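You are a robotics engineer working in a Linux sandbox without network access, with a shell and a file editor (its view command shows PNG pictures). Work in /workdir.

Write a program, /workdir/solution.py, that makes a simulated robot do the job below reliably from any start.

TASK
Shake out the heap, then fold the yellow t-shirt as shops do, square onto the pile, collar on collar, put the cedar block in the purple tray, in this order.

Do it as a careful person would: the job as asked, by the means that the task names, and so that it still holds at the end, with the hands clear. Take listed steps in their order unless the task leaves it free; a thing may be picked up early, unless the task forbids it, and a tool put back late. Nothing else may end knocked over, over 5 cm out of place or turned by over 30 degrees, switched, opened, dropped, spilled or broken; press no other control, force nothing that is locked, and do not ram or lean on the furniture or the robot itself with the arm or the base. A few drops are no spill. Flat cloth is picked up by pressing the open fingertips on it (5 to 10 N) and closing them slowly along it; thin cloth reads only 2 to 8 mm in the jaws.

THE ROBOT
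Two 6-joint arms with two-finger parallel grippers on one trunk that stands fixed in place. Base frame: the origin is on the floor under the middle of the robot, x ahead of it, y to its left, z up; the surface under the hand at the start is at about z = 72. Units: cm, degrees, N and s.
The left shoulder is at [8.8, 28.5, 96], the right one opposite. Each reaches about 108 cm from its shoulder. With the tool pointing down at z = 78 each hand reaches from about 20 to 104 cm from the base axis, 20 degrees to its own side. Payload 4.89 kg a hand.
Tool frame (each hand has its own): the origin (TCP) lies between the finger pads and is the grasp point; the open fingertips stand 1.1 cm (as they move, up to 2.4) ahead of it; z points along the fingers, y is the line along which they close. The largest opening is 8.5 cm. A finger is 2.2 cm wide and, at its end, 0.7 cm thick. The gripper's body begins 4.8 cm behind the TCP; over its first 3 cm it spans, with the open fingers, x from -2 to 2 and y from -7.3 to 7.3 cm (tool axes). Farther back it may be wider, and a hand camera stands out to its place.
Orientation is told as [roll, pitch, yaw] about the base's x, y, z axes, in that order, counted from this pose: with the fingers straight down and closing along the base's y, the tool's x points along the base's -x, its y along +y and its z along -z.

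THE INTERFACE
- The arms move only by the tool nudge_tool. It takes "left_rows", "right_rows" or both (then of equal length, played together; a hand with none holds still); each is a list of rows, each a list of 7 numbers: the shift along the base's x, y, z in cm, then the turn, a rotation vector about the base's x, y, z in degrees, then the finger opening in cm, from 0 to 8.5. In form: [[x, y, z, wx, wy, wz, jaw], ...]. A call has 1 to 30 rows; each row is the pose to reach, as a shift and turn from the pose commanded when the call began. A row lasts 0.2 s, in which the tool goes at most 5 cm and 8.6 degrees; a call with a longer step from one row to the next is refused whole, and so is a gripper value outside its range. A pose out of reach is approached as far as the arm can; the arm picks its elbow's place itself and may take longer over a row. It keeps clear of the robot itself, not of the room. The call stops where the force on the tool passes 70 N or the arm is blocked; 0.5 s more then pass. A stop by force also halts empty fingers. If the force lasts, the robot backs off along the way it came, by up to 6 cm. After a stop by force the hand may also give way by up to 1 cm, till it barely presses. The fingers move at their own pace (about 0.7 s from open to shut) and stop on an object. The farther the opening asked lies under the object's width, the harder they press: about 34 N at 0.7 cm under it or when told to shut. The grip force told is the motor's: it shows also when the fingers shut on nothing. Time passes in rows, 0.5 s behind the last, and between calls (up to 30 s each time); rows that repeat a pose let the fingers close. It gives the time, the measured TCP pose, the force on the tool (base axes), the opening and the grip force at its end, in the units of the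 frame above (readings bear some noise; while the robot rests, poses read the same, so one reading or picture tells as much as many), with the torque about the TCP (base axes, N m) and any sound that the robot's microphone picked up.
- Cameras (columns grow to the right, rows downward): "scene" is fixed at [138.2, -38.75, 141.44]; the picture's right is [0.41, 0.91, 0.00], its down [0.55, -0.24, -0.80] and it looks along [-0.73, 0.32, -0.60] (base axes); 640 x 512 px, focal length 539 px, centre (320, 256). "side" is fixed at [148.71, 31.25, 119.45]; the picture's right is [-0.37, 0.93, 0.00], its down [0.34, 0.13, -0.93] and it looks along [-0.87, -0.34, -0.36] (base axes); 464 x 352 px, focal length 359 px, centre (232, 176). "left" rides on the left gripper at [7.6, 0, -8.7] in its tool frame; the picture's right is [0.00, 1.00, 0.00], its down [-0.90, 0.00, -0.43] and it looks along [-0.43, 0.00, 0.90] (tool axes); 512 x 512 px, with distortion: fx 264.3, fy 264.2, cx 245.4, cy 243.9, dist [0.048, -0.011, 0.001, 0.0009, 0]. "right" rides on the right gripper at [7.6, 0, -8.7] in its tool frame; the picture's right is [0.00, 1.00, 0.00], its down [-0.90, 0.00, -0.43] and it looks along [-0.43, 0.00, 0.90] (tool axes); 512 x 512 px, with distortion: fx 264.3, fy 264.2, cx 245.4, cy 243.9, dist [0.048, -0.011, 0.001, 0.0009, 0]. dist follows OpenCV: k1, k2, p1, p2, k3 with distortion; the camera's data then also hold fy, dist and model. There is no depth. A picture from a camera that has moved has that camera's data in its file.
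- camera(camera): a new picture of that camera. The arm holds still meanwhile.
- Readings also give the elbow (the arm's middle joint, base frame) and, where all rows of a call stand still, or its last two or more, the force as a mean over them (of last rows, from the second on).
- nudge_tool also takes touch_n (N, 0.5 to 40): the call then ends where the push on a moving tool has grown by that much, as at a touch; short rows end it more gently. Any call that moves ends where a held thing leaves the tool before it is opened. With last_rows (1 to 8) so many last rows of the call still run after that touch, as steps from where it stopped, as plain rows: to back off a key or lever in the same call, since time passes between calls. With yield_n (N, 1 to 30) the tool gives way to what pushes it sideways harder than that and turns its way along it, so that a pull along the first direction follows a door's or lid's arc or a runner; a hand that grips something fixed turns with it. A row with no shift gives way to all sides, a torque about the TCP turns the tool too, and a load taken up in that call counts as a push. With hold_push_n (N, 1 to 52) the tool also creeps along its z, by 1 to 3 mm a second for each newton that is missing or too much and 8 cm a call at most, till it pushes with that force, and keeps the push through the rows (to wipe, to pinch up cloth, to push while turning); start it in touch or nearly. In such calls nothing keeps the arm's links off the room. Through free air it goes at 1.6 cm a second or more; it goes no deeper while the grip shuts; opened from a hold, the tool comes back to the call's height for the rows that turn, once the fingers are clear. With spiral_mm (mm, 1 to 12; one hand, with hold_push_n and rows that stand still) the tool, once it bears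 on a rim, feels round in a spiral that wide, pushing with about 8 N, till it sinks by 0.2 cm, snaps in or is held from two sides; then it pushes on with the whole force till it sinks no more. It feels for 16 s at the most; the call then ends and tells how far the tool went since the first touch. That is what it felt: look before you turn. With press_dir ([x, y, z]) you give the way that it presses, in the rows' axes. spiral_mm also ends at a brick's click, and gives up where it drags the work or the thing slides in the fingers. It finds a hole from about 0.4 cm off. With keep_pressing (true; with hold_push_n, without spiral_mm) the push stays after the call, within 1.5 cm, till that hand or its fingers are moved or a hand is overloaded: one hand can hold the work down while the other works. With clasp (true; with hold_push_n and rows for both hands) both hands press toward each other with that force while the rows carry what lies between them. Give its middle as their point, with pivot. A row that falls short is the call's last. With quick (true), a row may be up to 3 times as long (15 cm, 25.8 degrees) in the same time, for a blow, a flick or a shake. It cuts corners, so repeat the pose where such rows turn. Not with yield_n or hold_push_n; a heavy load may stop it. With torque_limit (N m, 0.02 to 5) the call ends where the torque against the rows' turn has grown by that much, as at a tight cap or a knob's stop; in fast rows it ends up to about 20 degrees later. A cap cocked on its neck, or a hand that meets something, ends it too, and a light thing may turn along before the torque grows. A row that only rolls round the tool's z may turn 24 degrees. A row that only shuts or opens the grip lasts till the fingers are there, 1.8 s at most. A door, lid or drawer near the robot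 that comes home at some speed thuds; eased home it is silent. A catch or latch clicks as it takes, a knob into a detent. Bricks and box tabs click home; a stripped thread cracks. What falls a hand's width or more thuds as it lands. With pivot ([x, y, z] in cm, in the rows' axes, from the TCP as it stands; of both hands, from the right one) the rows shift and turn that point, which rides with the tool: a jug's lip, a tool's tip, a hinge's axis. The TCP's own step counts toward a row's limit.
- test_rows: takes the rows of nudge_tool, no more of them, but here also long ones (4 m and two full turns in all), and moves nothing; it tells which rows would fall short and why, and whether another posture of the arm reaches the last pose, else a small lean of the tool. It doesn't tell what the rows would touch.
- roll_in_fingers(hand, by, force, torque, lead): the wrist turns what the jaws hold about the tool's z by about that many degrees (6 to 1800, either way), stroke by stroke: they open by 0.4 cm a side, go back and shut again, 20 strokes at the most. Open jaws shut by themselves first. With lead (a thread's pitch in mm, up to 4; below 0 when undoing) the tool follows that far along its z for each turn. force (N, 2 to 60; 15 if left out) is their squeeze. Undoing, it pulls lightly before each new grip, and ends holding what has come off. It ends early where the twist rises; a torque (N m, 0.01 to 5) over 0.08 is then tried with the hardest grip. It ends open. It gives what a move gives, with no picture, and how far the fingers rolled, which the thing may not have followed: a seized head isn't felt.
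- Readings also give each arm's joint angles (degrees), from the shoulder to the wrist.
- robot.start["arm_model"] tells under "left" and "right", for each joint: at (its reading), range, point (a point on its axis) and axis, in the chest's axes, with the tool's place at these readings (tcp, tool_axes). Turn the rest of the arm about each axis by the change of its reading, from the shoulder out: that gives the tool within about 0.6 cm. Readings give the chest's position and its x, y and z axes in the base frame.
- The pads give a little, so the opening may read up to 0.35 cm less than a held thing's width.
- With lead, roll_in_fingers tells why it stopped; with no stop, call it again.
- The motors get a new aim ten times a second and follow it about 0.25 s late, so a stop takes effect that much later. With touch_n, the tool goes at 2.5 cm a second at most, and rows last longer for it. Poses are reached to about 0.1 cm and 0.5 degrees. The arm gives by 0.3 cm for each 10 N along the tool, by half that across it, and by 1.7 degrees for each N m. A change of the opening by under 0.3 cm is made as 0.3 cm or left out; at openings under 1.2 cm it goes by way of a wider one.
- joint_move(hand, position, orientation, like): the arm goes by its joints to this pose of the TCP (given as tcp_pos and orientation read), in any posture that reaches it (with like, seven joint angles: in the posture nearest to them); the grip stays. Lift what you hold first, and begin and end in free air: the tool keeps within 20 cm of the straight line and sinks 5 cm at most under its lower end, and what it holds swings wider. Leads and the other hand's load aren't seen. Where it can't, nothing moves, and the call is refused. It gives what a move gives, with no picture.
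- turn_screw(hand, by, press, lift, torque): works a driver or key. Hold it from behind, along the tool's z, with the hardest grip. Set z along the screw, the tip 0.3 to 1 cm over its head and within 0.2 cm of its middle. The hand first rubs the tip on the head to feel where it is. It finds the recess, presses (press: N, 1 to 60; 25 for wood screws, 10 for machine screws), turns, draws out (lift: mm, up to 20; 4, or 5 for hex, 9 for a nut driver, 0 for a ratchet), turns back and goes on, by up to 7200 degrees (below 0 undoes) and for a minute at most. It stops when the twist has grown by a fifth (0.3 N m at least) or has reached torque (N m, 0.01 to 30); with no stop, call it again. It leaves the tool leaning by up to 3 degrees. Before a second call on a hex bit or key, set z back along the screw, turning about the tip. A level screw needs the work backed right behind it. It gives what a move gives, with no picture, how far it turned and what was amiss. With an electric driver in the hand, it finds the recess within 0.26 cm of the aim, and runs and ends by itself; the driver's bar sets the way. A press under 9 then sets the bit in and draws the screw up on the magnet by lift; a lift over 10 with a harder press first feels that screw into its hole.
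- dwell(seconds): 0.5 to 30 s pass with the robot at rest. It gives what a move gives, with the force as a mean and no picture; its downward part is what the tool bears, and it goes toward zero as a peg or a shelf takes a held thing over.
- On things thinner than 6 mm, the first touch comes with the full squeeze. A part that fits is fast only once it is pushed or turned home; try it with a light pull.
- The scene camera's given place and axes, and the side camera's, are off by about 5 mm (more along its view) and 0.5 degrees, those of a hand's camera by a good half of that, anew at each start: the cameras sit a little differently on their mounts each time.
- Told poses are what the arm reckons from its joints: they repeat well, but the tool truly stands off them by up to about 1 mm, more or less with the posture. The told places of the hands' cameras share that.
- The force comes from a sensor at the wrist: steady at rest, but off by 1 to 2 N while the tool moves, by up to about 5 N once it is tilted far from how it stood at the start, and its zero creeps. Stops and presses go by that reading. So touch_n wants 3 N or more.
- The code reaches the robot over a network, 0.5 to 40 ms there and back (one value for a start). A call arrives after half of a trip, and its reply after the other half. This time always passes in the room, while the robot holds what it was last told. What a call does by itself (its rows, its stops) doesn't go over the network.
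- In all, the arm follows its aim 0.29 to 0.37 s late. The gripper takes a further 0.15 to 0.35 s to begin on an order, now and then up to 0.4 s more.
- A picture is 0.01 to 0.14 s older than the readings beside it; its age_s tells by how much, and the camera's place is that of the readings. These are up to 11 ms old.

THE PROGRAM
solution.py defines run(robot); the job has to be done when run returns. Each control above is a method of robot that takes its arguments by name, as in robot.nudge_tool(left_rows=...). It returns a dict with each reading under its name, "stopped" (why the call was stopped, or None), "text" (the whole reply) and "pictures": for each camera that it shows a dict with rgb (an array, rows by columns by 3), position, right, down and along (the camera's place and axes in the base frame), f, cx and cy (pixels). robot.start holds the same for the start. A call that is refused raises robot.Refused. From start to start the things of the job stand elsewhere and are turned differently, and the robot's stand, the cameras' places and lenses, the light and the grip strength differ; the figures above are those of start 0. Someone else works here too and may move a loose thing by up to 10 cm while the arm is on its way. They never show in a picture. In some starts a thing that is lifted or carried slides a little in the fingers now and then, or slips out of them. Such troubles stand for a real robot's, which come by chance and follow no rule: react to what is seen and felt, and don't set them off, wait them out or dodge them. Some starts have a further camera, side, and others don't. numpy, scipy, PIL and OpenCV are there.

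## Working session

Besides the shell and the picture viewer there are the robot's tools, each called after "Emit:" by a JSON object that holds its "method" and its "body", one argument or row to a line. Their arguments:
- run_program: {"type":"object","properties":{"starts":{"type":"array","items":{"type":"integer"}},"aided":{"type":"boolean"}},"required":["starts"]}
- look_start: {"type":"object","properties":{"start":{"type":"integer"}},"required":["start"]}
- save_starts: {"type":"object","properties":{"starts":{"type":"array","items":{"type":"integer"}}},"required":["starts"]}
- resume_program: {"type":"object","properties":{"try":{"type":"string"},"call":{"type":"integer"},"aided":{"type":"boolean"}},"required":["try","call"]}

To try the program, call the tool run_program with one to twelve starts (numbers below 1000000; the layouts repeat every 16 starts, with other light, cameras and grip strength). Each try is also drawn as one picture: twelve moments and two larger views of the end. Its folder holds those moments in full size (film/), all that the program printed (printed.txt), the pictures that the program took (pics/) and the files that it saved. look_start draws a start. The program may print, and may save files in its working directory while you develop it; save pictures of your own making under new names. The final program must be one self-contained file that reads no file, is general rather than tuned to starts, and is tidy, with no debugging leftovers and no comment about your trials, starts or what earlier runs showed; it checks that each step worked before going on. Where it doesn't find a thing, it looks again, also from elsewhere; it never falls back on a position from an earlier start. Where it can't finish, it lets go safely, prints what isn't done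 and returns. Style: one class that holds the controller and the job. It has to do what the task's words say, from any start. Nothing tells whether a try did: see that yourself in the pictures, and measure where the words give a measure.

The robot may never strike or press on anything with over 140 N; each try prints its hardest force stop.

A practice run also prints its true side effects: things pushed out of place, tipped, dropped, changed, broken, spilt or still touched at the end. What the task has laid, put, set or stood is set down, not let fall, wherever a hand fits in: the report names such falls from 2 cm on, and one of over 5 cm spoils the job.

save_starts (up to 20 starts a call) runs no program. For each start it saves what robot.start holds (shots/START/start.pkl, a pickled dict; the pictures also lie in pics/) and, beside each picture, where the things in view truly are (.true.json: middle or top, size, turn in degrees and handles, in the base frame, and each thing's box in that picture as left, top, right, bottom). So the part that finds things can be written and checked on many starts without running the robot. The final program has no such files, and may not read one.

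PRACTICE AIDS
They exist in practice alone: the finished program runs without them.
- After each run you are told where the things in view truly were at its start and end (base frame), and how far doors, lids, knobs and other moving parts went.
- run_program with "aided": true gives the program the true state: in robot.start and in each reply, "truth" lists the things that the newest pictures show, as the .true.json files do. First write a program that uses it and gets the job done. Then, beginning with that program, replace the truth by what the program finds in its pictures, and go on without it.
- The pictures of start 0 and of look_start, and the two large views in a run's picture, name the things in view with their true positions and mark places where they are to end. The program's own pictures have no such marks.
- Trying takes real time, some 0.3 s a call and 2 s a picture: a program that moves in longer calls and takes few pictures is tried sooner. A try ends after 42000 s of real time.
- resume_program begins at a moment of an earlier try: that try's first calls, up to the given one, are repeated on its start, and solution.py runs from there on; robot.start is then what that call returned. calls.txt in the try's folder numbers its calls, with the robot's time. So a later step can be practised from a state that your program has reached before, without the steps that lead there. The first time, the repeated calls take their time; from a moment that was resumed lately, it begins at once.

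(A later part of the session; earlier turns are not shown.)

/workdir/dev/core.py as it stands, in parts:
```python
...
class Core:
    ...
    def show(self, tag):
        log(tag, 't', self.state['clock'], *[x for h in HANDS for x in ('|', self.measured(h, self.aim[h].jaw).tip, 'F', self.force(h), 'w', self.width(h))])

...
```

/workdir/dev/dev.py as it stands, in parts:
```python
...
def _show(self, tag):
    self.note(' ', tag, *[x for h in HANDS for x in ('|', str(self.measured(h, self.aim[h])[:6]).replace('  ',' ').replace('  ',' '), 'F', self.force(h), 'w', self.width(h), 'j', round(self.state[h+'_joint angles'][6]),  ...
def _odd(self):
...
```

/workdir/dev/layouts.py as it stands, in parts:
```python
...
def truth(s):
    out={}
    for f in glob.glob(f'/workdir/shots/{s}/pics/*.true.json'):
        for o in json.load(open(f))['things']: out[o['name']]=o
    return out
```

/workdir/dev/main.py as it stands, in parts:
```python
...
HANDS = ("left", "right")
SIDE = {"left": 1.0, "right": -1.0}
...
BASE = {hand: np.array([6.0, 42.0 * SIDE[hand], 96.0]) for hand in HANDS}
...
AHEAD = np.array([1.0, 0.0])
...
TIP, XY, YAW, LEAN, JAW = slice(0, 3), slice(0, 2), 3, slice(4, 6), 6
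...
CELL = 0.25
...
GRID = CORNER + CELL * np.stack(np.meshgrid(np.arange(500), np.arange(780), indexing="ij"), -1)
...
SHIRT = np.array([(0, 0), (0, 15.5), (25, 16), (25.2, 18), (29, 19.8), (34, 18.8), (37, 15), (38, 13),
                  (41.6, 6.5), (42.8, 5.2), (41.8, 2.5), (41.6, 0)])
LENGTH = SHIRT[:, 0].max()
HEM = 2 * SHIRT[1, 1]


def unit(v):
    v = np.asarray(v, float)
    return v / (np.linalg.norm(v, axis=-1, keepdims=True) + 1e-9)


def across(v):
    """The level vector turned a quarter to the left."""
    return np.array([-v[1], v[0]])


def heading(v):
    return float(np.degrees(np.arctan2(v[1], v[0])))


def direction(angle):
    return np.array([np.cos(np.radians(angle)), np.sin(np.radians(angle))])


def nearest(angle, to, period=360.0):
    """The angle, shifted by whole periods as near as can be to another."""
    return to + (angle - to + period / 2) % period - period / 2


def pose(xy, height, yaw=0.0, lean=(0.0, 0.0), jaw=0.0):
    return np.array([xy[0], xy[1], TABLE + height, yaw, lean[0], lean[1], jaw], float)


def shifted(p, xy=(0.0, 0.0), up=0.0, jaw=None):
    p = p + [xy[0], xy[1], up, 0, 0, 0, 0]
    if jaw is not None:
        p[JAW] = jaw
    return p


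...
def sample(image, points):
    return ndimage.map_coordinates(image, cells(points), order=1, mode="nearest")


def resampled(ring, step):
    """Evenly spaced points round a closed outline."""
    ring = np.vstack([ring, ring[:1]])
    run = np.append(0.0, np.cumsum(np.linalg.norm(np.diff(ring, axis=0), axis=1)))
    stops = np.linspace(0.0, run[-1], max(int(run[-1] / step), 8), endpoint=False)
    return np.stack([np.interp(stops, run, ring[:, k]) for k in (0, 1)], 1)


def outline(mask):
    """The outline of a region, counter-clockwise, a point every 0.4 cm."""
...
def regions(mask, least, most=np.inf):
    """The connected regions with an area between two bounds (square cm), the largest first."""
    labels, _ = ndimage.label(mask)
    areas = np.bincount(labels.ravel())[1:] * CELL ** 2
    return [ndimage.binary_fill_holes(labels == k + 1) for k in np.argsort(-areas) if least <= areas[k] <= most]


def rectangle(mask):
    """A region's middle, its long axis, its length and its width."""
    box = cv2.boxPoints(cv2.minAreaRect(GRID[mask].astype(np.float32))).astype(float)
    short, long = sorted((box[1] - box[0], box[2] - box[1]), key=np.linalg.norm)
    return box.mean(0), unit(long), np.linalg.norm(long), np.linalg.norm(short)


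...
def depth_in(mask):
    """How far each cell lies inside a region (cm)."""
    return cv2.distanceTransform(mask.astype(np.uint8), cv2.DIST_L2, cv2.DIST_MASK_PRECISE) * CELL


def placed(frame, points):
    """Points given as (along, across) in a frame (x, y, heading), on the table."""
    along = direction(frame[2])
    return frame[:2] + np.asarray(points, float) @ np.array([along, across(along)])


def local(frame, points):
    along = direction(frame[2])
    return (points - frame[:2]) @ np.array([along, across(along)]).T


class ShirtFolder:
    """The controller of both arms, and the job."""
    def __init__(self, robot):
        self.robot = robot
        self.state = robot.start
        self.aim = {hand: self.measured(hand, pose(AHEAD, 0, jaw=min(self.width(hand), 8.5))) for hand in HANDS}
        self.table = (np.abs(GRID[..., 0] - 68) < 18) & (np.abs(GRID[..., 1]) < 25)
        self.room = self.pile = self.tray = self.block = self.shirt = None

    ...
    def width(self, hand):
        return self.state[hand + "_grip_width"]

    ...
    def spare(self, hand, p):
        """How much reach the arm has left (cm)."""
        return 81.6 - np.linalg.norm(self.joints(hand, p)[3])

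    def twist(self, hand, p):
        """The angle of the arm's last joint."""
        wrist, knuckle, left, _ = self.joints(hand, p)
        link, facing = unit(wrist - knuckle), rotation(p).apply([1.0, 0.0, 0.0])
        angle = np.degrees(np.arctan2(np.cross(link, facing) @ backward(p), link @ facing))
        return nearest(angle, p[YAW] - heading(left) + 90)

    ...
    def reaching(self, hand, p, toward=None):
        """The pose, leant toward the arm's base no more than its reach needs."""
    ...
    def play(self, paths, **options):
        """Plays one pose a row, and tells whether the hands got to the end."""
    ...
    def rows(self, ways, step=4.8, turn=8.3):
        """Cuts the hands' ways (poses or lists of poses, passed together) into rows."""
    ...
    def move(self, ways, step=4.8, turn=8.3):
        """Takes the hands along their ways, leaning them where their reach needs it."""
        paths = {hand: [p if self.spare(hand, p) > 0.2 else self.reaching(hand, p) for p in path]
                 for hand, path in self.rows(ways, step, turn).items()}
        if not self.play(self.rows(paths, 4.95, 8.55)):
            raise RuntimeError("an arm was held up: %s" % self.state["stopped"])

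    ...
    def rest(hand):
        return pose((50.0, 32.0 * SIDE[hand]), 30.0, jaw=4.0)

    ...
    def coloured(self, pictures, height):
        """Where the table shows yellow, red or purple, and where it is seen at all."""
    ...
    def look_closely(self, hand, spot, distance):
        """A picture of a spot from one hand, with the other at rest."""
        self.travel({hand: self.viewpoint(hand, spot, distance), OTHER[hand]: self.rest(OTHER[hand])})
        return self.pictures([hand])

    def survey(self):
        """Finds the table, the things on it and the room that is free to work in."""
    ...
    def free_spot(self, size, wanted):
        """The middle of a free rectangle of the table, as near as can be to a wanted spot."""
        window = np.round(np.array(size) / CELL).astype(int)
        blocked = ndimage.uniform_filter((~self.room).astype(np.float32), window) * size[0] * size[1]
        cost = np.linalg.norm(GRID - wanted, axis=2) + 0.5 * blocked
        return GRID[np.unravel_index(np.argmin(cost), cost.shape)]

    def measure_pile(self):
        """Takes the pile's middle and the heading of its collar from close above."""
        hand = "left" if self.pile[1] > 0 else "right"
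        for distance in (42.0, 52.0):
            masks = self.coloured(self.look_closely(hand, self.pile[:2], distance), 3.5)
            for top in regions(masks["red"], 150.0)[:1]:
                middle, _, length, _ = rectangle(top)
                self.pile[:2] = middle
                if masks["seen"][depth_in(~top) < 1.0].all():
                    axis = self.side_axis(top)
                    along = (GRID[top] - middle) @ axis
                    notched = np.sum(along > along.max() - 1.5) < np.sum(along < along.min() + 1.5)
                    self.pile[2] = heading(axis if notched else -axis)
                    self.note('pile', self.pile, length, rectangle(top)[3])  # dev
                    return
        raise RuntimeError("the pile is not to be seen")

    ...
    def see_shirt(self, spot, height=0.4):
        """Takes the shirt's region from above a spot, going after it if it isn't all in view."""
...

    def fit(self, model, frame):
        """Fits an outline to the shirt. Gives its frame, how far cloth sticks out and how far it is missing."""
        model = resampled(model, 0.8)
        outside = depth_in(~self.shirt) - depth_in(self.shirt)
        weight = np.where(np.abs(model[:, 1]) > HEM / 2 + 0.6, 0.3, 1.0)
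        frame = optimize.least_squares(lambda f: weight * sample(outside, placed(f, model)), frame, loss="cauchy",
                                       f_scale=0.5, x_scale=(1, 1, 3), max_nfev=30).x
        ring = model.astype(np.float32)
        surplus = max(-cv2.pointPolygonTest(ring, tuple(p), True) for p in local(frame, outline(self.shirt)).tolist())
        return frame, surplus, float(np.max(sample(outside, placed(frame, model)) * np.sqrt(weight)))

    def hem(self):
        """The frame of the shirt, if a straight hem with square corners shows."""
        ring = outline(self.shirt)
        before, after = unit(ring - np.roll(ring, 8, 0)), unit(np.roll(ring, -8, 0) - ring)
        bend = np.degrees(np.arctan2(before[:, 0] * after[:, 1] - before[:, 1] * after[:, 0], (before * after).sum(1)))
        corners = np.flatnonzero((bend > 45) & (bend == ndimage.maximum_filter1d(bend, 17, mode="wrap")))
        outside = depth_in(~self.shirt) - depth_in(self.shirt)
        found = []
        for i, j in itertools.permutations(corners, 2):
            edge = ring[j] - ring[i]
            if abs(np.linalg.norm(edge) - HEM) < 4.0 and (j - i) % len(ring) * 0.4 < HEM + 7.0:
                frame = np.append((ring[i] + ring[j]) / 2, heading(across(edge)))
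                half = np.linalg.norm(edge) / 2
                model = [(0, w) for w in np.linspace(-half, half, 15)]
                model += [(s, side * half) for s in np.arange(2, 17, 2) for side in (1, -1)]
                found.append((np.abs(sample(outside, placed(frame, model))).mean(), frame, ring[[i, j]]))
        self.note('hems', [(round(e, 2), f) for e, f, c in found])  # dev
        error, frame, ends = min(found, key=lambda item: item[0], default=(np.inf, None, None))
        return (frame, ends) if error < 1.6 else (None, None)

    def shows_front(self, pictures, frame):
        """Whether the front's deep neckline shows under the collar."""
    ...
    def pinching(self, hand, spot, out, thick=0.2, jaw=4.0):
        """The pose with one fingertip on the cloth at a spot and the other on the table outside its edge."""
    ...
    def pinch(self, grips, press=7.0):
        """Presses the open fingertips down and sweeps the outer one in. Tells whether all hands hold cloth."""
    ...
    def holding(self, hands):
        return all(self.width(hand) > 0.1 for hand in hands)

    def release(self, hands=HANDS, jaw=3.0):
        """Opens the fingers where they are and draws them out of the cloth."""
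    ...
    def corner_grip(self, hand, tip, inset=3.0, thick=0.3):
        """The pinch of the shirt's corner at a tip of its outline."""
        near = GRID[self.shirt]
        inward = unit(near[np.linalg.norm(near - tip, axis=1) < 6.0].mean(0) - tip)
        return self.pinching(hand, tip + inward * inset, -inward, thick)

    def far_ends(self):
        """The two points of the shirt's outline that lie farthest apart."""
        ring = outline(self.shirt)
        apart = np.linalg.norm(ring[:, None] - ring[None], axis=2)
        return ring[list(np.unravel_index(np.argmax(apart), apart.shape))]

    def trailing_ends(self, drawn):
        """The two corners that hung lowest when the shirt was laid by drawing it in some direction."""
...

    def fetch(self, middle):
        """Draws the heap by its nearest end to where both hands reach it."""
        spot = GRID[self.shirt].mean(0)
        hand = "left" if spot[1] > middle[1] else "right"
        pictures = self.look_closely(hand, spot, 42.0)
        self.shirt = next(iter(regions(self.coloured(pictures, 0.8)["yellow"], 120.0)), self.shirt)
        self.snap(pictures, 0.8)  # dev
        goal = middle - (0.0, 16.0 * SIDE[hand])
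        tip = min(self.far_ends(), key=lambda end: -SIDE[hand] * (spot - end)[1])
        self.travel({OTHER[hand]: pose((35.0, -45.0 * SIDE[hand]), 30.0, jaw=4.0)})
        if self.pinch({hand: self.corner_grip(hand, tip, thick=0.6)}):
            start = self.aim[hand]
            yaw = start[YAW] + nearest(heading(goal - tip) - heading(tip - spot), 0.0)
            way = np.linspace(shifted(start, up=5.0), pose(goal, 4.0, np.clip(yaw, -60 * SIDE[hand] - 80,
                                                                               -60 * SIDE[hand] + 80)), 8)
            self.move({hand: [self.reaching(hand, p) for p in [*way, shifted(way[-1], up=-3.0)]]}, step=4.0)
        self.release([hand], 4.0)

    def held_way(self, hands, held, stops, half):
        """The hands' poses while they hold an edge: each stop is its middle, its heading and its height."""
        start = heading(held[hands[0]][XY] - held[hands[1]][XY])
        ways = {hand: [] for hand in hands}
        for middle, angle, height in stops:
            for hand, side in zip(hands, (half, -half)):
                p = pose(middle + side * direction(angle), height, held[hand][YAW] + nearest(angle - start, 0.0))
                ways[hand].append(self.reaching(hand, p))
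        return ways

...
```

View /workdir/dev/o.png

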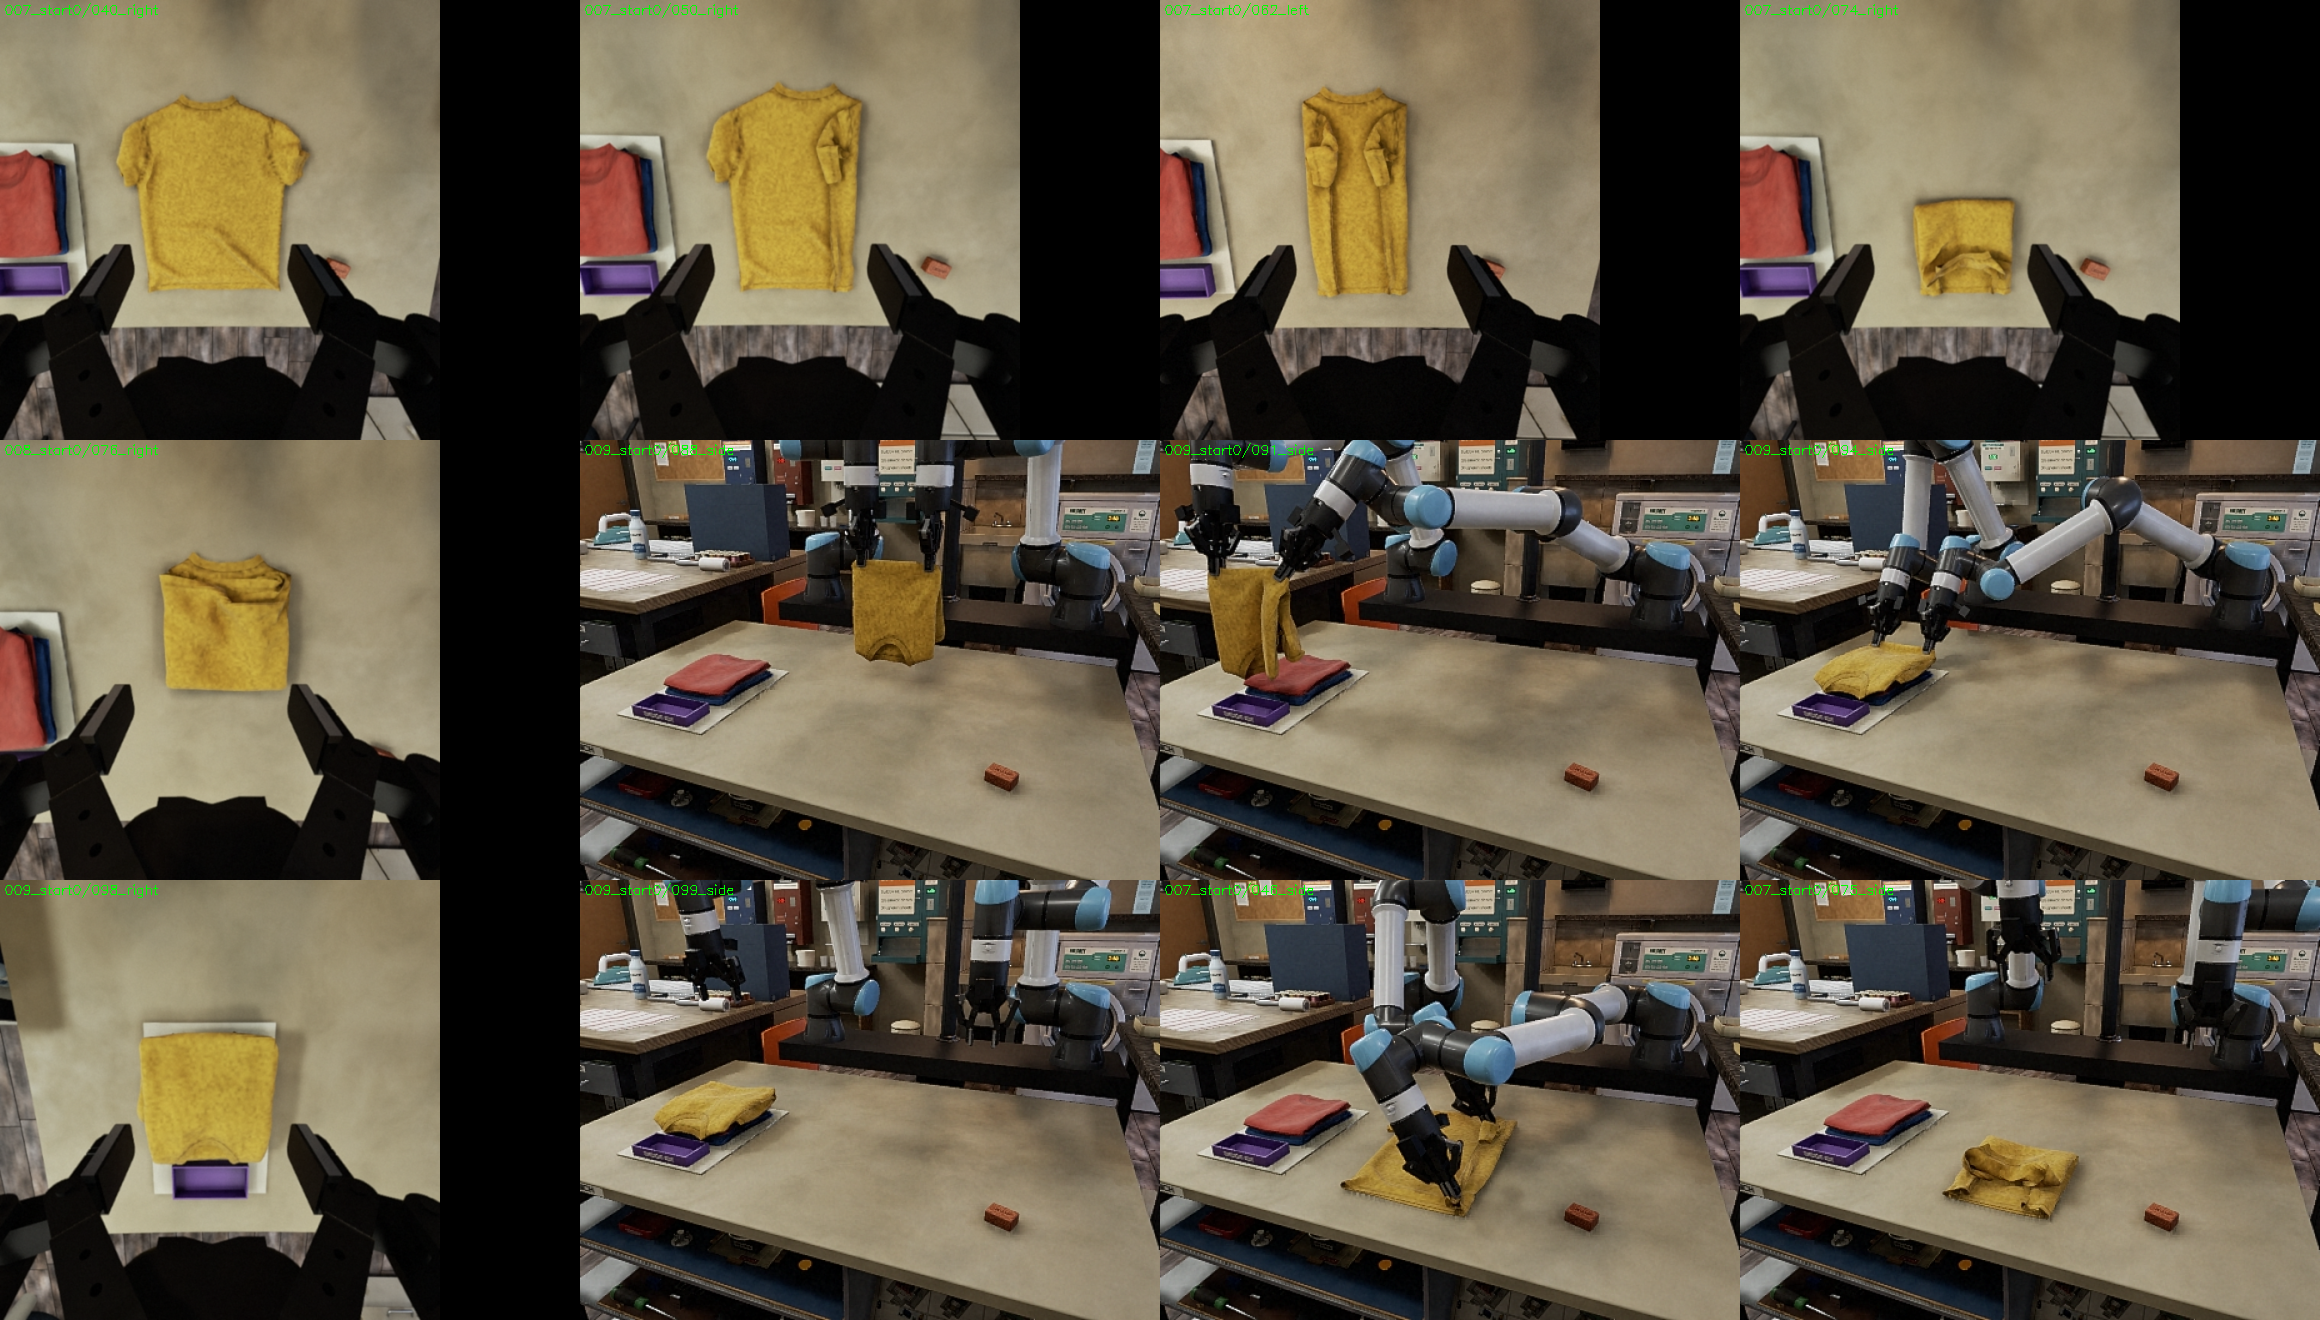

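```bash
cd /workdir && cat dev/layouts.py dev/t3.py; python - <<'E'
import sys; sys.path.insert(0,'dev')
import json,glob
for s in range(16):
    fs=glob.glob(f'shots/{s}/pics/*.true.json'); d={}
    for f in fs:
        t=json.load(open(f))
        for o in (t if isinstance(t,list) else t.get('things',[])):
            d[o['name']]=o
    if s==0: print(json.dumps(d)[:2500])
    print(s,[(k[:14],[round(x,1) for x in (v.get('middle') or v.get('top'))[:2]],round(v.get('turn',0) or 0)) for k,v in d.items()])
E
```

```text
import json,glob,numpy as np
def truth(s):
    out={}
    for f in glob.glob(f'/workdir/shots/{s}/pics/*.true.json'):
        for o in json.load(open(f))['things']: out[o['name']]=o
    return out
import sys,time; sys.path.insert(0,'dev')
from util import loadpic,glob,montage,save
from main import *
ShirtFolder.note=lambda s,*a:print(*a)
ims=[]
for s in [0,1,2,3,4,5,6,9,10,11,13,14]:
    fs=[f for f in sorted(glob.glob(f'runs/010_start{s}/pics/*.png')) if '000_' not in f]
    b=ShirtFolder.__new__(ShirtFolder); b.table=(np.abs(GRID[..., 0] - 68) < 18) & (np.abs(GRID[..., 1]) < 25); b.pile=None
    t=time.time(); pics=[loadpic(f) for f in fs[:4]]; ok=b.chart(pics); t=time.time()-t
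    T=GRID[b.table]
    print(s,ok,round(t,2),'table',T.min(0),T.max(0),b.pile.round(1),b.tray is not None and b.tray.round(1),b.block is not None and b.block.round(1),b.free_spot((46, 44), (62, 0)), b.free_spot((35, 48), (58, 0)))
    pic=loadpic(fs[7 if b.pile[1]<0 else 7]); b.look_closely=lambda *a:[pic]; b.measure_pile()
    m=b.coloured(pics,1.5); im=np.zeros(GRID.shape[:2]+(3,),np.uint8); im[b.table]=60; im[b.room]=120; im[m['yellow']]=(255,255,0); im[m['red']]=(255,0,0); im[m['purple']]=(160,0,255)
    ims.append(im[::-2,::-2])
save('dev/o.png',montage(ims,4))
{"yellow t-shirt": {"name": "yellow t-shirt", "centre": [60.6, 37.8, 75.2], "corners": [[50.9, 29.5, 72.8], [59.5, 27.0, 72.2], [67.7, 47.7, 72.3], [62.2, 49.0, 72.4]], "top_z": 83.1, "own_corners": [[57.6, 45.2, 72.1], [60.7, 38.6, 72.1], [52.8, 30.0, 72.1], [66.1, 45.5, 72.1]], "lies_open": 0.2, "neck": [61.1, 29.1, 72.5], "box": [162, 89, 302, 215]}, "cedar block": {"name": "cedar block", "centre": [82.2, 29.1, 73.1], "size": [4.8, 3.2, 2.2], "yaw": 70.0, "tilt": 0, "foot_top_z": [72.0, 74.2], "box": [178, 263, 207, 287]}, "purple tray": {"name": "purple tray", "top": [84.3, -40.0, 72.6], "size": [13.6, 6.0], "yaw": 90.0}, "folded red t-shirt": {"name": "folded red t-shirt", "centre": [67.2, -40.5, 75.7], "size": [18.9, 22.9, 2.1], "yaw": 91.0, "tilt": 0, "foot_top_z": [74.7, 76.7]}, "folded blue t-shirt": {"name": "folded blue t-shirt", "centre": [67.7, -39.9, 73.6], "size": [18.9, 22.9, 2.1], "yaw": 89.0, "tilt": 0, "foot_top_z": [72.6, 74.7]}}Traceback (most recent call last):
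  File "<stdin>", line 10, in <module>
TypeError: 'NoneType' object is not subscriptable
```

```bash
cd /workdir && python - <<'E'
import sys; sys.path.insert(0,'dev')
from layouts import *
for s in range(16):
    d=truth(s)
    y=d['yellow t-shirt']; b=d.get('cedar block',{}); t=d.get('purple tray',{}); r=d['folded red t-shirt']
    print(s,'heap',y['centre'][:2],'neck',y['neck'][:2],'blk',b.get('centre',[0,0])[:2],b.get('yaw'),'tray',t.get('top',[0,0])[:2],t.get('yaw'),'pile',r['centre'][:2],r['yaw'],r['size'],[k for k in d if k not in('yellow t-shirt','cedar block','purple tray','folded red t-shirt','folded blue t-shirt')])
E
python dev/t3.py 2>&1 | grep -v '^pile'; cat runs/009_start0/printed.txt | tail -20
```

```text
0 heap [60.6, 37.8] neck [61.1, 29.1] blk [82.2, 29.1] 70.0 tray [84.3, -40.0] 90.0 pile [67.2, -40.5] 91.0 [18.9, 22.9, 2.1] []
1 heap [75.8, -32.1] neck [78.4, -23.8] blk [48.8, -17.4] -55.0 tray [46.0, 50.2] -89.0 pile [63.1, 50.9] -88.0 [18.9, 22.9, 2.1] ['order board']
0 True 0.34 table [ 23.   -72.25] [96.75 51.5 ] [ 68.3 -41.3   0. ] [ 84.  -40.4] [81.4 28.9] [62.  0.] [58.  0.]
1 True 0.27 table [ 32. -42.] [111.25  82.  ] [63.6 52.   0. ] [45.8 50.3] [ 48.6 -17.5] [62.   10.25] [58.   12.25]
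2 True 0.31 table [ 29.5  -72.25] [107.75  52.75] [ 78.8 -40.9   0. ] [ 94.5 -39.8] [91.8 31.1] [62.  0.] [58.  0.]
3 True 0.32 table [ 23.  -32.5] [99.75 91.5 ] [54.5 62.3  0. ] [37.2 60.4] [ 36.9 -10. ] [65.  0.] [59.5  0. ]
4 True 0.3 table [ 27.25 -47.  ] [105.5   77.25] [57.8 47.2  0. ] [40.3 46. ] [ 45.1 -25.4] [62.    2.25] [58.    4.25]
5 True 0.27 table [ 29.75 -68.5 ] [107.5  56. ] [ 78.8 -36.2   0. ] [ 94.8 -35.4] [88.1 31.8] [62.  0.] [58.    0.25]
6 True 0.29 table [ 29.5 -73. ] [109.   46.5] [ 78.7 -41.    0. ] [ 94.6 -40.1] [92.2 31.2] [62.  0.] [58.  0.]
9 True 0.28 table [ 35.   -72.75] [112.75  51.25] [ 83.  -41.3   0. ] [ 98.8 -40.7] [95.4 29.9] [62.  0.] [58.  0.]
10 True 0.3 table [ 46.25 -58.25] [126.75  66.75] [78.6 35.7  0. ] [60.9 35. ] [ 65.4 -33.1] [69.5   0.75] [64.25 -0.5 ]
11 True 0.29 table [ 46.75 -57.  ] [125.75  66.  ] [78.  35.3  0. ] [60.4 34.9] [ 60.1 -32.2] [70.  0.] [64.5 -1. ]
13 True 0.27 table [ 27.25 -37.5 ] [105.    86.25] [57.6 56.4  0. ] [40.1 54.8] [ 41.6 -13.5] [69.5  0. ] [64.  0.]
14 True 0.27 table [ 47.   -57.75] [127.75  68.5 ] [78.8 36.8  0. ] [60.9 35.9] [ 63.6 -34. ] [70.75  1.  ] [65.5  0. ]Traceback (most recent call last):
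  File "<stdin>", line 5, in <module>
KeyError: 'folded red t-shirt'
```

View /workdir/dev/o.png

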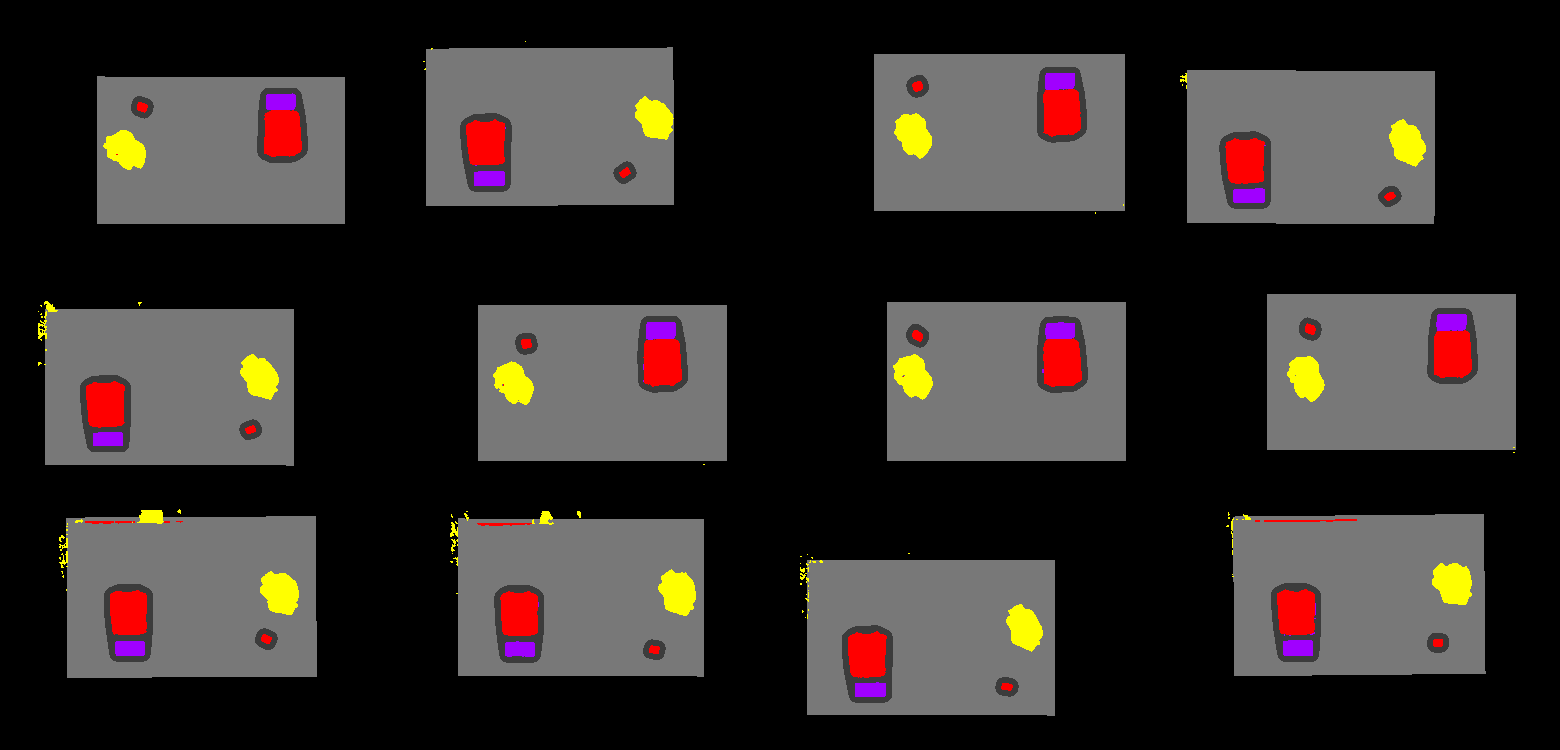

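```bash
cd /workdir && cp dev/main.py dev/main_011.py && python - <<'E'
s=open('dev/main.py').read()
a=s.index('    def held_way(self')
head=s[:a]
tail='''    def turned(self, hand, grip, normal, spot, height, turn=0.0, over=0.0):
        """The pose in which a grip follows its edge, turned level by an angle and turned over by a share."""
        slant = nearest(heading(grip[1]) - heading(normal), 0.0)
        edge = direction(heading(normal) + turn)
        outward = direction(slant) * (np.cos(np.pi * over), 1.0) @ np.array([edge, across(edge)])
        return self.reaching(hand, pose(spot, height, grip[0][YAW] + turn - 2 * slant * over,
                                        35.0 * min(1.0, 2 * over) * outward))

    def easiest(self, grips, ways):
        """Of the two ways round that each hand can pinch, those that leave most room: the margin, grips and ways."""
        turns = {}
        for hand in HANDS:
            twists = np.array([self.twist(hand, p) for p in [grips[hand][0], *ways[hand]]])
            turns[hand] = sorted((0, 180, -180), key=lambda turn: np.abs(twists + turn).max())[:2]
        choices = []
        for pair in itertools.product(*turns.values()):
            whole = {hand: [p + np.eye(7)[YAW] * turn for p in [grips[hand][0], *ways[hand]]]
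                     for hand, turn in zip(HANDS, pair)}
            choices.append((self.margin(whole), {hand: (whole[hand][0], grips[hand][1]) for hand in HANDS},
                            {hand: whole[hand][1:] for hand in HANDS}))
            if choices[-1][0] > 3.0:
                break
        return max(choices, key=lambda choice: choice[0])

    def held_way(self, grips, normal, stops, half):
        """The hands' poses while they hold an edge: each stop is its middle, height, turn and share turned over."""
        start = heading(grips["left"][0][XY] - grips["right"][0][XY])
        return {hand: [self.turned(hand, grips[hand], normal, middle + SIDE[hand] * half * direction(start + turn),
                                   height, turn, over) for middle, height, turn, over in stops] for hand in HANDS}

    def lay_out(self, ends, normal, options, length):
        """Lifts the shirt by two corners, pulls it taut, shakes it and lays it down by drawing it along.

        The normal points out of the edge between the corners, if they have one. Each option is (its merit, the
        middle of the place, the direction to draw in, whether to turn the shirt over). Gives that direction,
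        or None if the shirt didn't stay in both hands.
        """
        plans = []
        for pair in (ends, ends[::-1]):
            grips = {hand: self.corner_grip(hand, end) for hand, end in zip(HANDS, pair)}
            edge = grips["left"][0][XY] - grips["right"][0][XY]
            for (merit, middle, drawn, flip), side in itertools.product(options, (1, -1)):
                line = side * across(drawn)
                turn = nearest(heading(line) - heading(edge), 0.0)
                if line[1] < -0.5 or edge[1] < -15.0 or abs(turn) > 125:
                    continue
                if normal is not None and flip != (direction(heading(normal) + turn) @ drawn < 0):
                    continue
                first, last = middle - drawn * (length / 2 + 1.0), middle + drawn * (length / 2 - 2.0)
                here = ends.mean(0)
                stops = [(here, 8.0, 0.0, 0.2), (here, 24.0, 0.0, 0.4), ((here + middle) / 2, 47.0, turn / 3, 0.5),
                         ((middle + first) / 2, 47.0, turn, 0.5), (first, length + 2.0, turn, 0.5)]
                stops += [(first + f * (last - first), (1 - f) * (length - 4.0) + 1.2, turn, 0.5 + f * f / 2)
                          for f in np.linspace(0.1, 1.0, 5)]
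                stops = [(*stop[:3], stop[3] * flip) for stop in stops]
                ways = self.held_way(grips, drawn if normal is None else normal, stops[1::2],
                                     min(np.linalg.norm(edge) / 2, 15.0))
                margin, chosen, _ = self.easiest(grips, ways)
                plans.append((min(margin, 3.0) + merit - abs(turn) / 100, chosen, stops, drawn))
        self.note('plans', np.array([p[0] for p in plans]))  # dev
        _, grips, stops, drawn = max(plans, key=lambda plan: plan[0])
        normal = drawn if normal is None else normal
        if not self.pinch(grips):
            self.release()
            return None
        half = np.linalg.norm(self.aim["left"][XY] - self.aim["right"][XY]) / 2
        self.move(self.held_way(grips, normal, stops[:4], np.clip(half - 0.5, 10.0, 21.0)))
        self.show('lifted')  # dev
        if self.holding(HANDS):
            half = self.stretch() - 0.3
            self.shake(drawn)
        self.peek()  # dev
        kept = self.holding(HANDS)
        self.move(self.held_way(grips, normal, stops[4:], np.clip(half, 10.0, 21.0)), step=4.0)
        self.show('laid')  # dev
        self.release()
        return drawn if kept else None

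    def stretch(self):
        """Moves the hands apart until the cloth between them is taut. Gives half their distance."""
        line = self.aim["left"][XY] - self.aim["right"][XY]
        room = np.clip(23.0 - np.linalg.norm(line) / 2, 0.5, 8.0)
        ways = {hand: [self.reaching(hand, shifted(self.aim[hand], SIDE[hand] * unit(line) * room * f))
                       for f in (0.25, 0.5, 0.75, 1.0)] for hand in HANDS}
        self.play(self.rows(ways, step=0.5), touch_n=3.5)
        self.show('taut')  # dev
        return np.linalg.norm(self.aim["left"][XY] - self.aim["right"][XY]) / 2

    def shake(self, way):
        """Flaps the hanging shirt to and fro, then lets it come to rest."""
        line = unit(self.aim["left"][XY] - self.aim["right"][XY])
        beats = [(4, -5), (4, -5), (-4, 0), (-4, 0), (4, -6), (-3, 0), (3, -6), (-3, 0), (0, -6), (0, 0)] + [(0, 0)] * 4
        self.play({hand: [self.reaching(hand, shifted(self.aim[hand], way * out * 0.8 - SIDE[hand] * line * 0.5, up))
                          for out, up in beats] for hand in HANDS}, quick=True)

    def turn_over(self, takes, normal, height):
        """Folds an edge over in an arc. Each take is (spot, outward direction, thickness, goal).

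        Tells whether both hands got hold of the cloth; if not, it stays where it was.
        """
        plans = []
        for pair in (takes, takes[::-1]):
            grips, ways = {}, {}
            for hand, (spot, out, thick, goal) in zip(HANDS, pair):
                grips[hand] = self.pinching(hand, spot, out, thick)
                arc = 0.3 * np.linalg.norm(goal - spot)
                ways[hand] = [self.turned(hand, grips[hand], normal, spot + (goal - spot) * (1 - np.cos(np.pi * f)) / 2,
                                          0.3 + f * (height - 0.3) + arc * np.sin(np.pi * f), over=f)
                              for f in np.linspace(0.125, 1.0, 8)]
            margin, grips, ways = self.easiest(grips, ways)
            leaning = sum(np.linalg.norm(grips[hand][0][LEAN]) for hand in HANDS)
            plans.append((min(margin, 3.0) - leaning / 10, grips, ways))
        self.note('plans', np.array([p[0] for p in plans]))  # dev
        _, grips, ways = max(plans, key=lambda plan: plan[0])
        held = self.pinch(grips)
        if held:
            self.move(ways, step=3.0)
            self.show('folded')  # dev
            self.peek()  # dev
        self.release(jaw=2.5)
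        return held

    # ---- the job

    def lies_flat(self, frame):
        """The shirt's fitted frame, and how far its outline is from that of a flat shirt (cm)."""
        frame = self.fit(FLAT, frame)
        ring = local(frame, outline(self.shirt))
        sleeves = (ring[:, 0] > 20.0) & (np.abs(ring[:, 1]) > 11.0)
        body = [abs(cv2.pointPolygonTest(FLAT.astype(np.float32), tuple(p), True)) for p in ring[~sleeves].tolist()]
        hidden = [18.5 - np.max(side * ring[sleeves, 1], initial=0.0) for side in (1, -1)]
        length = ring[:, 0].max() - np.median(ring[ring[:, 0] < 6.0, 0]) if np.any(ring[:, 0] < 6.0) else 0.0
        self.note('flat', frame, max(body), hidden[0], hidden[1], length)  # dev
        return frame, max(*body, *hidden, LENGTH - length)

    def shake_out(self):
        """Gets the shirt flat and face down, its hem the way that the pile's collar points. Gives its frame."""
        wanted = AHEAD * np.sign(direction(self.pile[2])[0])
        drawn, hem_lays = None, 0
        for attempt in range(ROUNDS):
            lengthwise, sideways = self.free_spot((46, 53), (62, 0)), self.free_spot((38, 53), (58, 0))
            self.note('places', lengthwise, sideways, 'wanted', wanted)  # dev
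            spot = GRID[self.shirt].mean(0)
            if np.linalg.norm(spot - lengthwise) > 22.0:
                self.fetch(lengthwise)
                drawn, spot = None, lengthwise
            pictures = self.see_shirt(spot if drawn is None else lengthwise if drawn[0] else sideways)
            if np.linalg.norm(GRID[self.shirt].mean(0) - lengthwise) > 22.0:
                continue
            frame, ends = self.hem()
            flat = False
            if frame is not None:
                frame, error = self.lies_flat(frame)
                flat = error < 2.0 + 0.1 * attempt
            if frame is None or (hem_lays >= 2 and not flat):
                if frame is not None:
                    ends = self.sleeve_ends(frame)
                else:
                    ends = self.far_ends() if drawn is None else self.trailing_ends(drawn)
                drawn = self.lay_out(ends, None, [(0.0, lengthwise, way, False) for way in (AHEAD, -AHEAD)], 36.0)
                hem_lays = 0
                continue
            front = flat and self.shows_front(pictures, frame)
            if flat and not front and direction(frame[2]) @ wanted < -0.97:
                return frame
            options = [(-2.0 * (flip != front), sideways, across(way), flip)
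                       for way in (AHEAD, -AHEAD) for flip in (False, True)]
            options += [(4.0, lengthwise, wanted, front)] * int(flat)
            drawn = self.lay_out(ends, -direction(frame[2]), options, LENGTH)
            hem_lays += 1
        raise RuntimeError("the shirt would not lie flat")

    def edge_at(self, frame, along, side):
        """How far out the shirt's edge lies on one side, at some distance from the hem."""
        points = local(frame, GRID[self.shirt])
        return np.max(side * points[np.abs(points[:, 0] - along) < 0.8, 1], initial=0.0)

    def fold_sides(self, frame):
        """Folds both sides in with their sleeves, to the pile's width. Gives the strip's frame."""
        half, model = self.size[1] / 2 - 0.2, FLAT.copy()
        for side in (1.0, -1.0):
            model[:, 1] = side * np.minimum(side * model[:, 1], half)
            for _ in range(3):
                ring = local(frame, outline(self.shirt)) * (1.0, side)
                cuff = ring[np.argmax(ring @ (0.6, 1.0))]
                out, takes = side * across(direction(frame[2])), []
                for along, slack, thick in ((ring[ring[:, 1] > half, 0].min() + 2.4, -0.6, 0.2),
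                                            (cuff[0] - 0.8, 0.5, 0.3)):
                    far = self.edge_at(frame, along, side) - 2.5
                    spot, goal = placed(frame, [(along, side * far), (along, side * (2 * half - far + slack))])
                    takes.append((spot, out, thick, goal))
                    self.note('take', along, far)  # dev
                held = self.turn_over(takes, out, 1.2)
                self.see_shirt(placed(frame, (LENGTH / 2, 0.0)), 0.7)
                if held:
                    break
            frame = self.fit(model, frame)
            edges = np.array([self.edge_at(frame, along, side) for along in np.arange(2.5, LENGTH - 4.0, 1.5)])
            self.note('side', frame, edges)  # dev
            if np.abs(edges - half).max() > 1.6:
                self.doubt("a side did not fold straight")
        return frame

    def corners(self, frame, end):
        """The left and right corner at one end of the shirt, in its frame."""
        ring = local(frame, outline(self.shirt))
        return np.array([ring[np.argmax(ring @ (0.8 * end, side))] for side in (1, -1)])

    def fold_hem(self, frame):
        """Folds the hem up to the shoulders."""
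        for _ in range(3):
            top = local(frame, GRID[self.shirt])[:, 0].max()
            takes = []
            for side, corner in zip((1, -1), self.corners(frame, -1)):
                spot = corner + (INSET, -side * INSET)
                goal = (top - 2.8 - INSET, side * (self.edge_at(frame, top - 6.0, side) - 0.2 - INSET))
                takes.append((placed(frame, spot), direction(frame[2] + side * 135), 0.4, placed(frame, goal)))
            held = self.turn_over(takes, -direction(frame[2]), 2.0)
            self.see_shirt(placed(frame, (0.7 * LENGTH, 0.0)), 1.0)
            if held:
                break

    def package(self, toward):
        """The folded shirt's frame, headed near some direction, its length and width, and how far it bulges."""
        middle, axis, _, _ = rectangle(self.shirt)
        frame = np.append(middle, nearest(heading(axis), heading(toward), 90.0))
        points = local(frame, GRID[self.shirt])
        inner = points[np.abs(points[:, 0]) < 0.33 * np.ptp(points[:, 0])]
        frame[2] += np.degrees(np.arctan(np.polyfit(inner[:, 0], inner[:, 1], 1)[0]))
        points = local(frame, GRID[self.shirt])
        low, high = points.min(0), points.max(0)
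        frame[:2] = placed(frame, (low + high) / 2)
        return frame, high - low, 1 - len(points) * CELL ** 2 / np.prod(high - low)

    def carry_to_pile(self):
        """Hangs the folded shirt by its far corners and draws it onto the pile, front up. Tells whether it did."""
        frame, size, hollow = self.package(AHEAD)
        self.note('package', frame, size, hollow)  # dev
        if np.abs(size - self.size).max() > 2.2 or hollow > 0.16:
            self.doubt("the folded shirt is not the pile's size")
        pile = np.append(self.pile[:2], nearest(self.pile[2], 0.0, 180.0))
        spots = {hand: corner - (INSET, SIDE[hand] * INSET) for hand, corner in zip(HANDS, self.corners(frame, 1))}
        grips = {hand: self.pinching(hand, placed(frame, spots[hand]), direction(frame[2] + SIDE[hand] * 45), 0.8, 4.5)
                 for hand in HANDS}
        far = "right" if pile[1] > 0 else "left"
        hang, turn, normal = size[0] / 2 + spots[far][0], pile[2] - frame[2], direction(frame[2])
        touch = {hand: placed(pile, (size[0] / 2 + 1.5, spots[hand][1])) for hand in HANDS}
        short = np.zeros(2)
        while self.spare(far, self.turned(far, grips[far], normal, touch[far] + short, PILE + hang + 2.0)) < 0.4:
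            short += 0.25 * unit(BASE[far][:2] - touch[far])
        self.note('short', short, 'spots', spots['left'], spots['right'])  # dev
        ways = {}
        for hand, spot in spots.items():
            first, last = touch[hand] + short, placed(pile, spot * (-1, 1))
            stops = [(placed(frame, spot - (back, 0.0)), height, 0.0, over)
                     for back, height, over in ((2.5, 7.0, 0.2), (10.0, 18.0, 0.4), (13.0, PILE + hang + 3.0, 0.5))]
            stops += [((stops[-1][0] + first) / 2, PILE + hang + 3.0, turn / 2, 0.5), (first, PILE + hang + 2.0, turn, 0.5)]
            stops += [(first + f * (last - first), PILE + 1.6 + (1 - f) * (hang - 3.0), turn, 0.5 + f / 2)
                      for f in np.linspace(0.0, 1.0, 6)]
            ways[hand] = [self.turned(hand, grips[hand], normal, *stop) for stop in stops]
        margin, grips, ways = self.easiest(grips, ways)
        self.note('margin', margin)  # dev
        if self.pinch(grips, 9.0):
            self.move({hand: way[:3] for hand, way in ways.items()}, step=3.5)
            self.show('hung')  # dev
            self.peek()  # dev
            if self.holding(HANDS):
                self.move({hand: way[3:5] for hand, way in ways.items()}, step=3.5)
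                self.show('over')  # dev
                self.peek()  # dev
                self.move({hand: way[5:] for hand, way in ways.items()}, step=2.0)
                self.show('laid')  # dev
                self.peek()  # dev
                self.release(jaw=2.5)
                return True
            self.move({hand: way[1::-1] + [shifted(grips[hand][0], up=1.0, jaw=0.0)] for hand, way in ways.items()})
        self.release(jaw=2.5)
        return False

    def see_pile(self):
        """Takes the shirt's region from close above the pile."""
        pictures = self.look_closely("left" if self.pile[1] > 0 else "right", self.pile[:2], 44.0)
        found = regions(self.coloured(pictures, PILE + 0.8)["yellow"], 120.0)
        if found:
            self.shirt = found[0]
        self.snap(pictures, PILE + 0.8, self.pile[:2])  # dev
        frame, size, hollow = self.package(direction(self.pile[2]))
        self.note('on pile', local(self.pile, frame[:2]), nearest(frame[2] - self.pile[2], 0.0), size, hollow)  # dev
        return bool(found)
'''
head=head.replace('''LENGTH = SHIRT[:, 0].max()
HEM = 2 * SHIRT[1, 1]
''','''FLAT = np.vstack([SHIRT, SHIRT[-2:0:-1] * (1, -1)])
LENGTH = SHIRT[:, 0].max()
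HEM = 2 * SHIRT[1, 1]
PILE = 4.7
INSET = 2.0
ROUNDS = 7
''')
a=head.index('    def fit(self'); b=head.index('    def hem(self')
head=head[:a]+'''    def fit(self, model, frame):
        """The frame in which an outline fits the shirt best, with little regard to the sleeves."""
        model = resampled(model, 0.8)
        outside = depth_in(~self.shirt) - depth_in(self.shirt)
        weight = np.where((model[:, 0] > 24.0) & (np.abs(model[:, 1]) > 12.0), 0.1, 1.0)
        return optimize.least_squares(lambda f: weight * sample(outside, placed(f, model)), frame, loss="cauchy",
                                      f_scale=0.5, x_scale=(1, 1, 3), max_nfev=30).x

'''+head[b:]
head=head.replace('''    def fetch(self, middle):''','''    def sleeve_ends(self, frame):
        """The upper corners of the two cuffs."""
        ring = outline(self.shirt)
        return np.array([ring[np.argmax(local(frame, ring) @ (0.6, side))] for side in (1, -1)])

    def fetch(self, middle):''')
head=head.replace("self.room = self.pile = self.tray = self.block = self.shirt = None","self.room = self.pile = self.size = self.tray = self.block = self.shirt = None")
head=head.replace('''                middle, _, length, _ = rectangle(top)
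                self.pile[:2] = middle
''','''                middle, _, length, width = rectangle(top)
                self.pile[:2], self.size = middle, np.array([length, width]) + 0.7
''').replace("self.note('pile', self.pile, length, rectangle(top)[3])","self.note('pile', self.pile, self.size)")
open('dev/main.py','w').write(head+tail)
d=open('dev/dev.py').read()
d=d.replace("'w', self.width(h),","'T', (np.array(self.state[h+'_wrist_torque'])*100).round()[:2], 'w', self.width(h),")
d+="ShirtFolder.doubt = lambda self, why: self.note('DOUBT', why)\n"
open('dev/dev.py','w').write(d)
E
cat > dev/r2.py <<'E'
def run(robot):
    b = ShirtFolder(robot)
    b.survey(); b.note('chart', b.pile, b.tray, b.block)
    b.measure_pile()
    frame = b.shake_out(); b.note('FLAT', frame)
    frame = b.fold_sides(frame); b.note('SIDES', frame)
    b.fold_hem(frame); b.note('HEM')
    b.note('CARRY', b.carry_to_pile())
    b.see_pile(); b.peek()
E
python dev/t3.py 2>&1 | grep '^pile'
```

```text
pile [  67.23168182  -40.66072035 -177.98355443] [22.44286184 18.69408884]
pile [62.7681694  50.91853333  3.46723982] [22.89229705 19.02698881]
pile [  77.54264832  -40.37059402 -177.56861779] [22.57400997 18.70034722]
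pile [54.25       61.125       3.00572349] [22.7  18.95]
pile [57.35785103 46.21789169  2.88361295] [23.03459423 19.15195403]
pile [  77.31838989  -35.61078644 -177.85433671] [23.1117398  19.16923194]
pile [  77.30805969  -40.38953018 -178.00141453] [23.09648846 19.20673699]
pile [  81.375       -40.625      -179.51789515] [22.45 18.95]
pile [77.52849579 35.3885498   1.91337179] [22.42362937 18.68768367]
pile [77.25       35.125       1.47574115] [22.7  18.95]
pile [57.29342461 55.34982204  2.99793911] [22.88969026 19.127829  ]
pile [77.41310883 36.01379395  2.14933301] [22.66073738 18.96963641]
```

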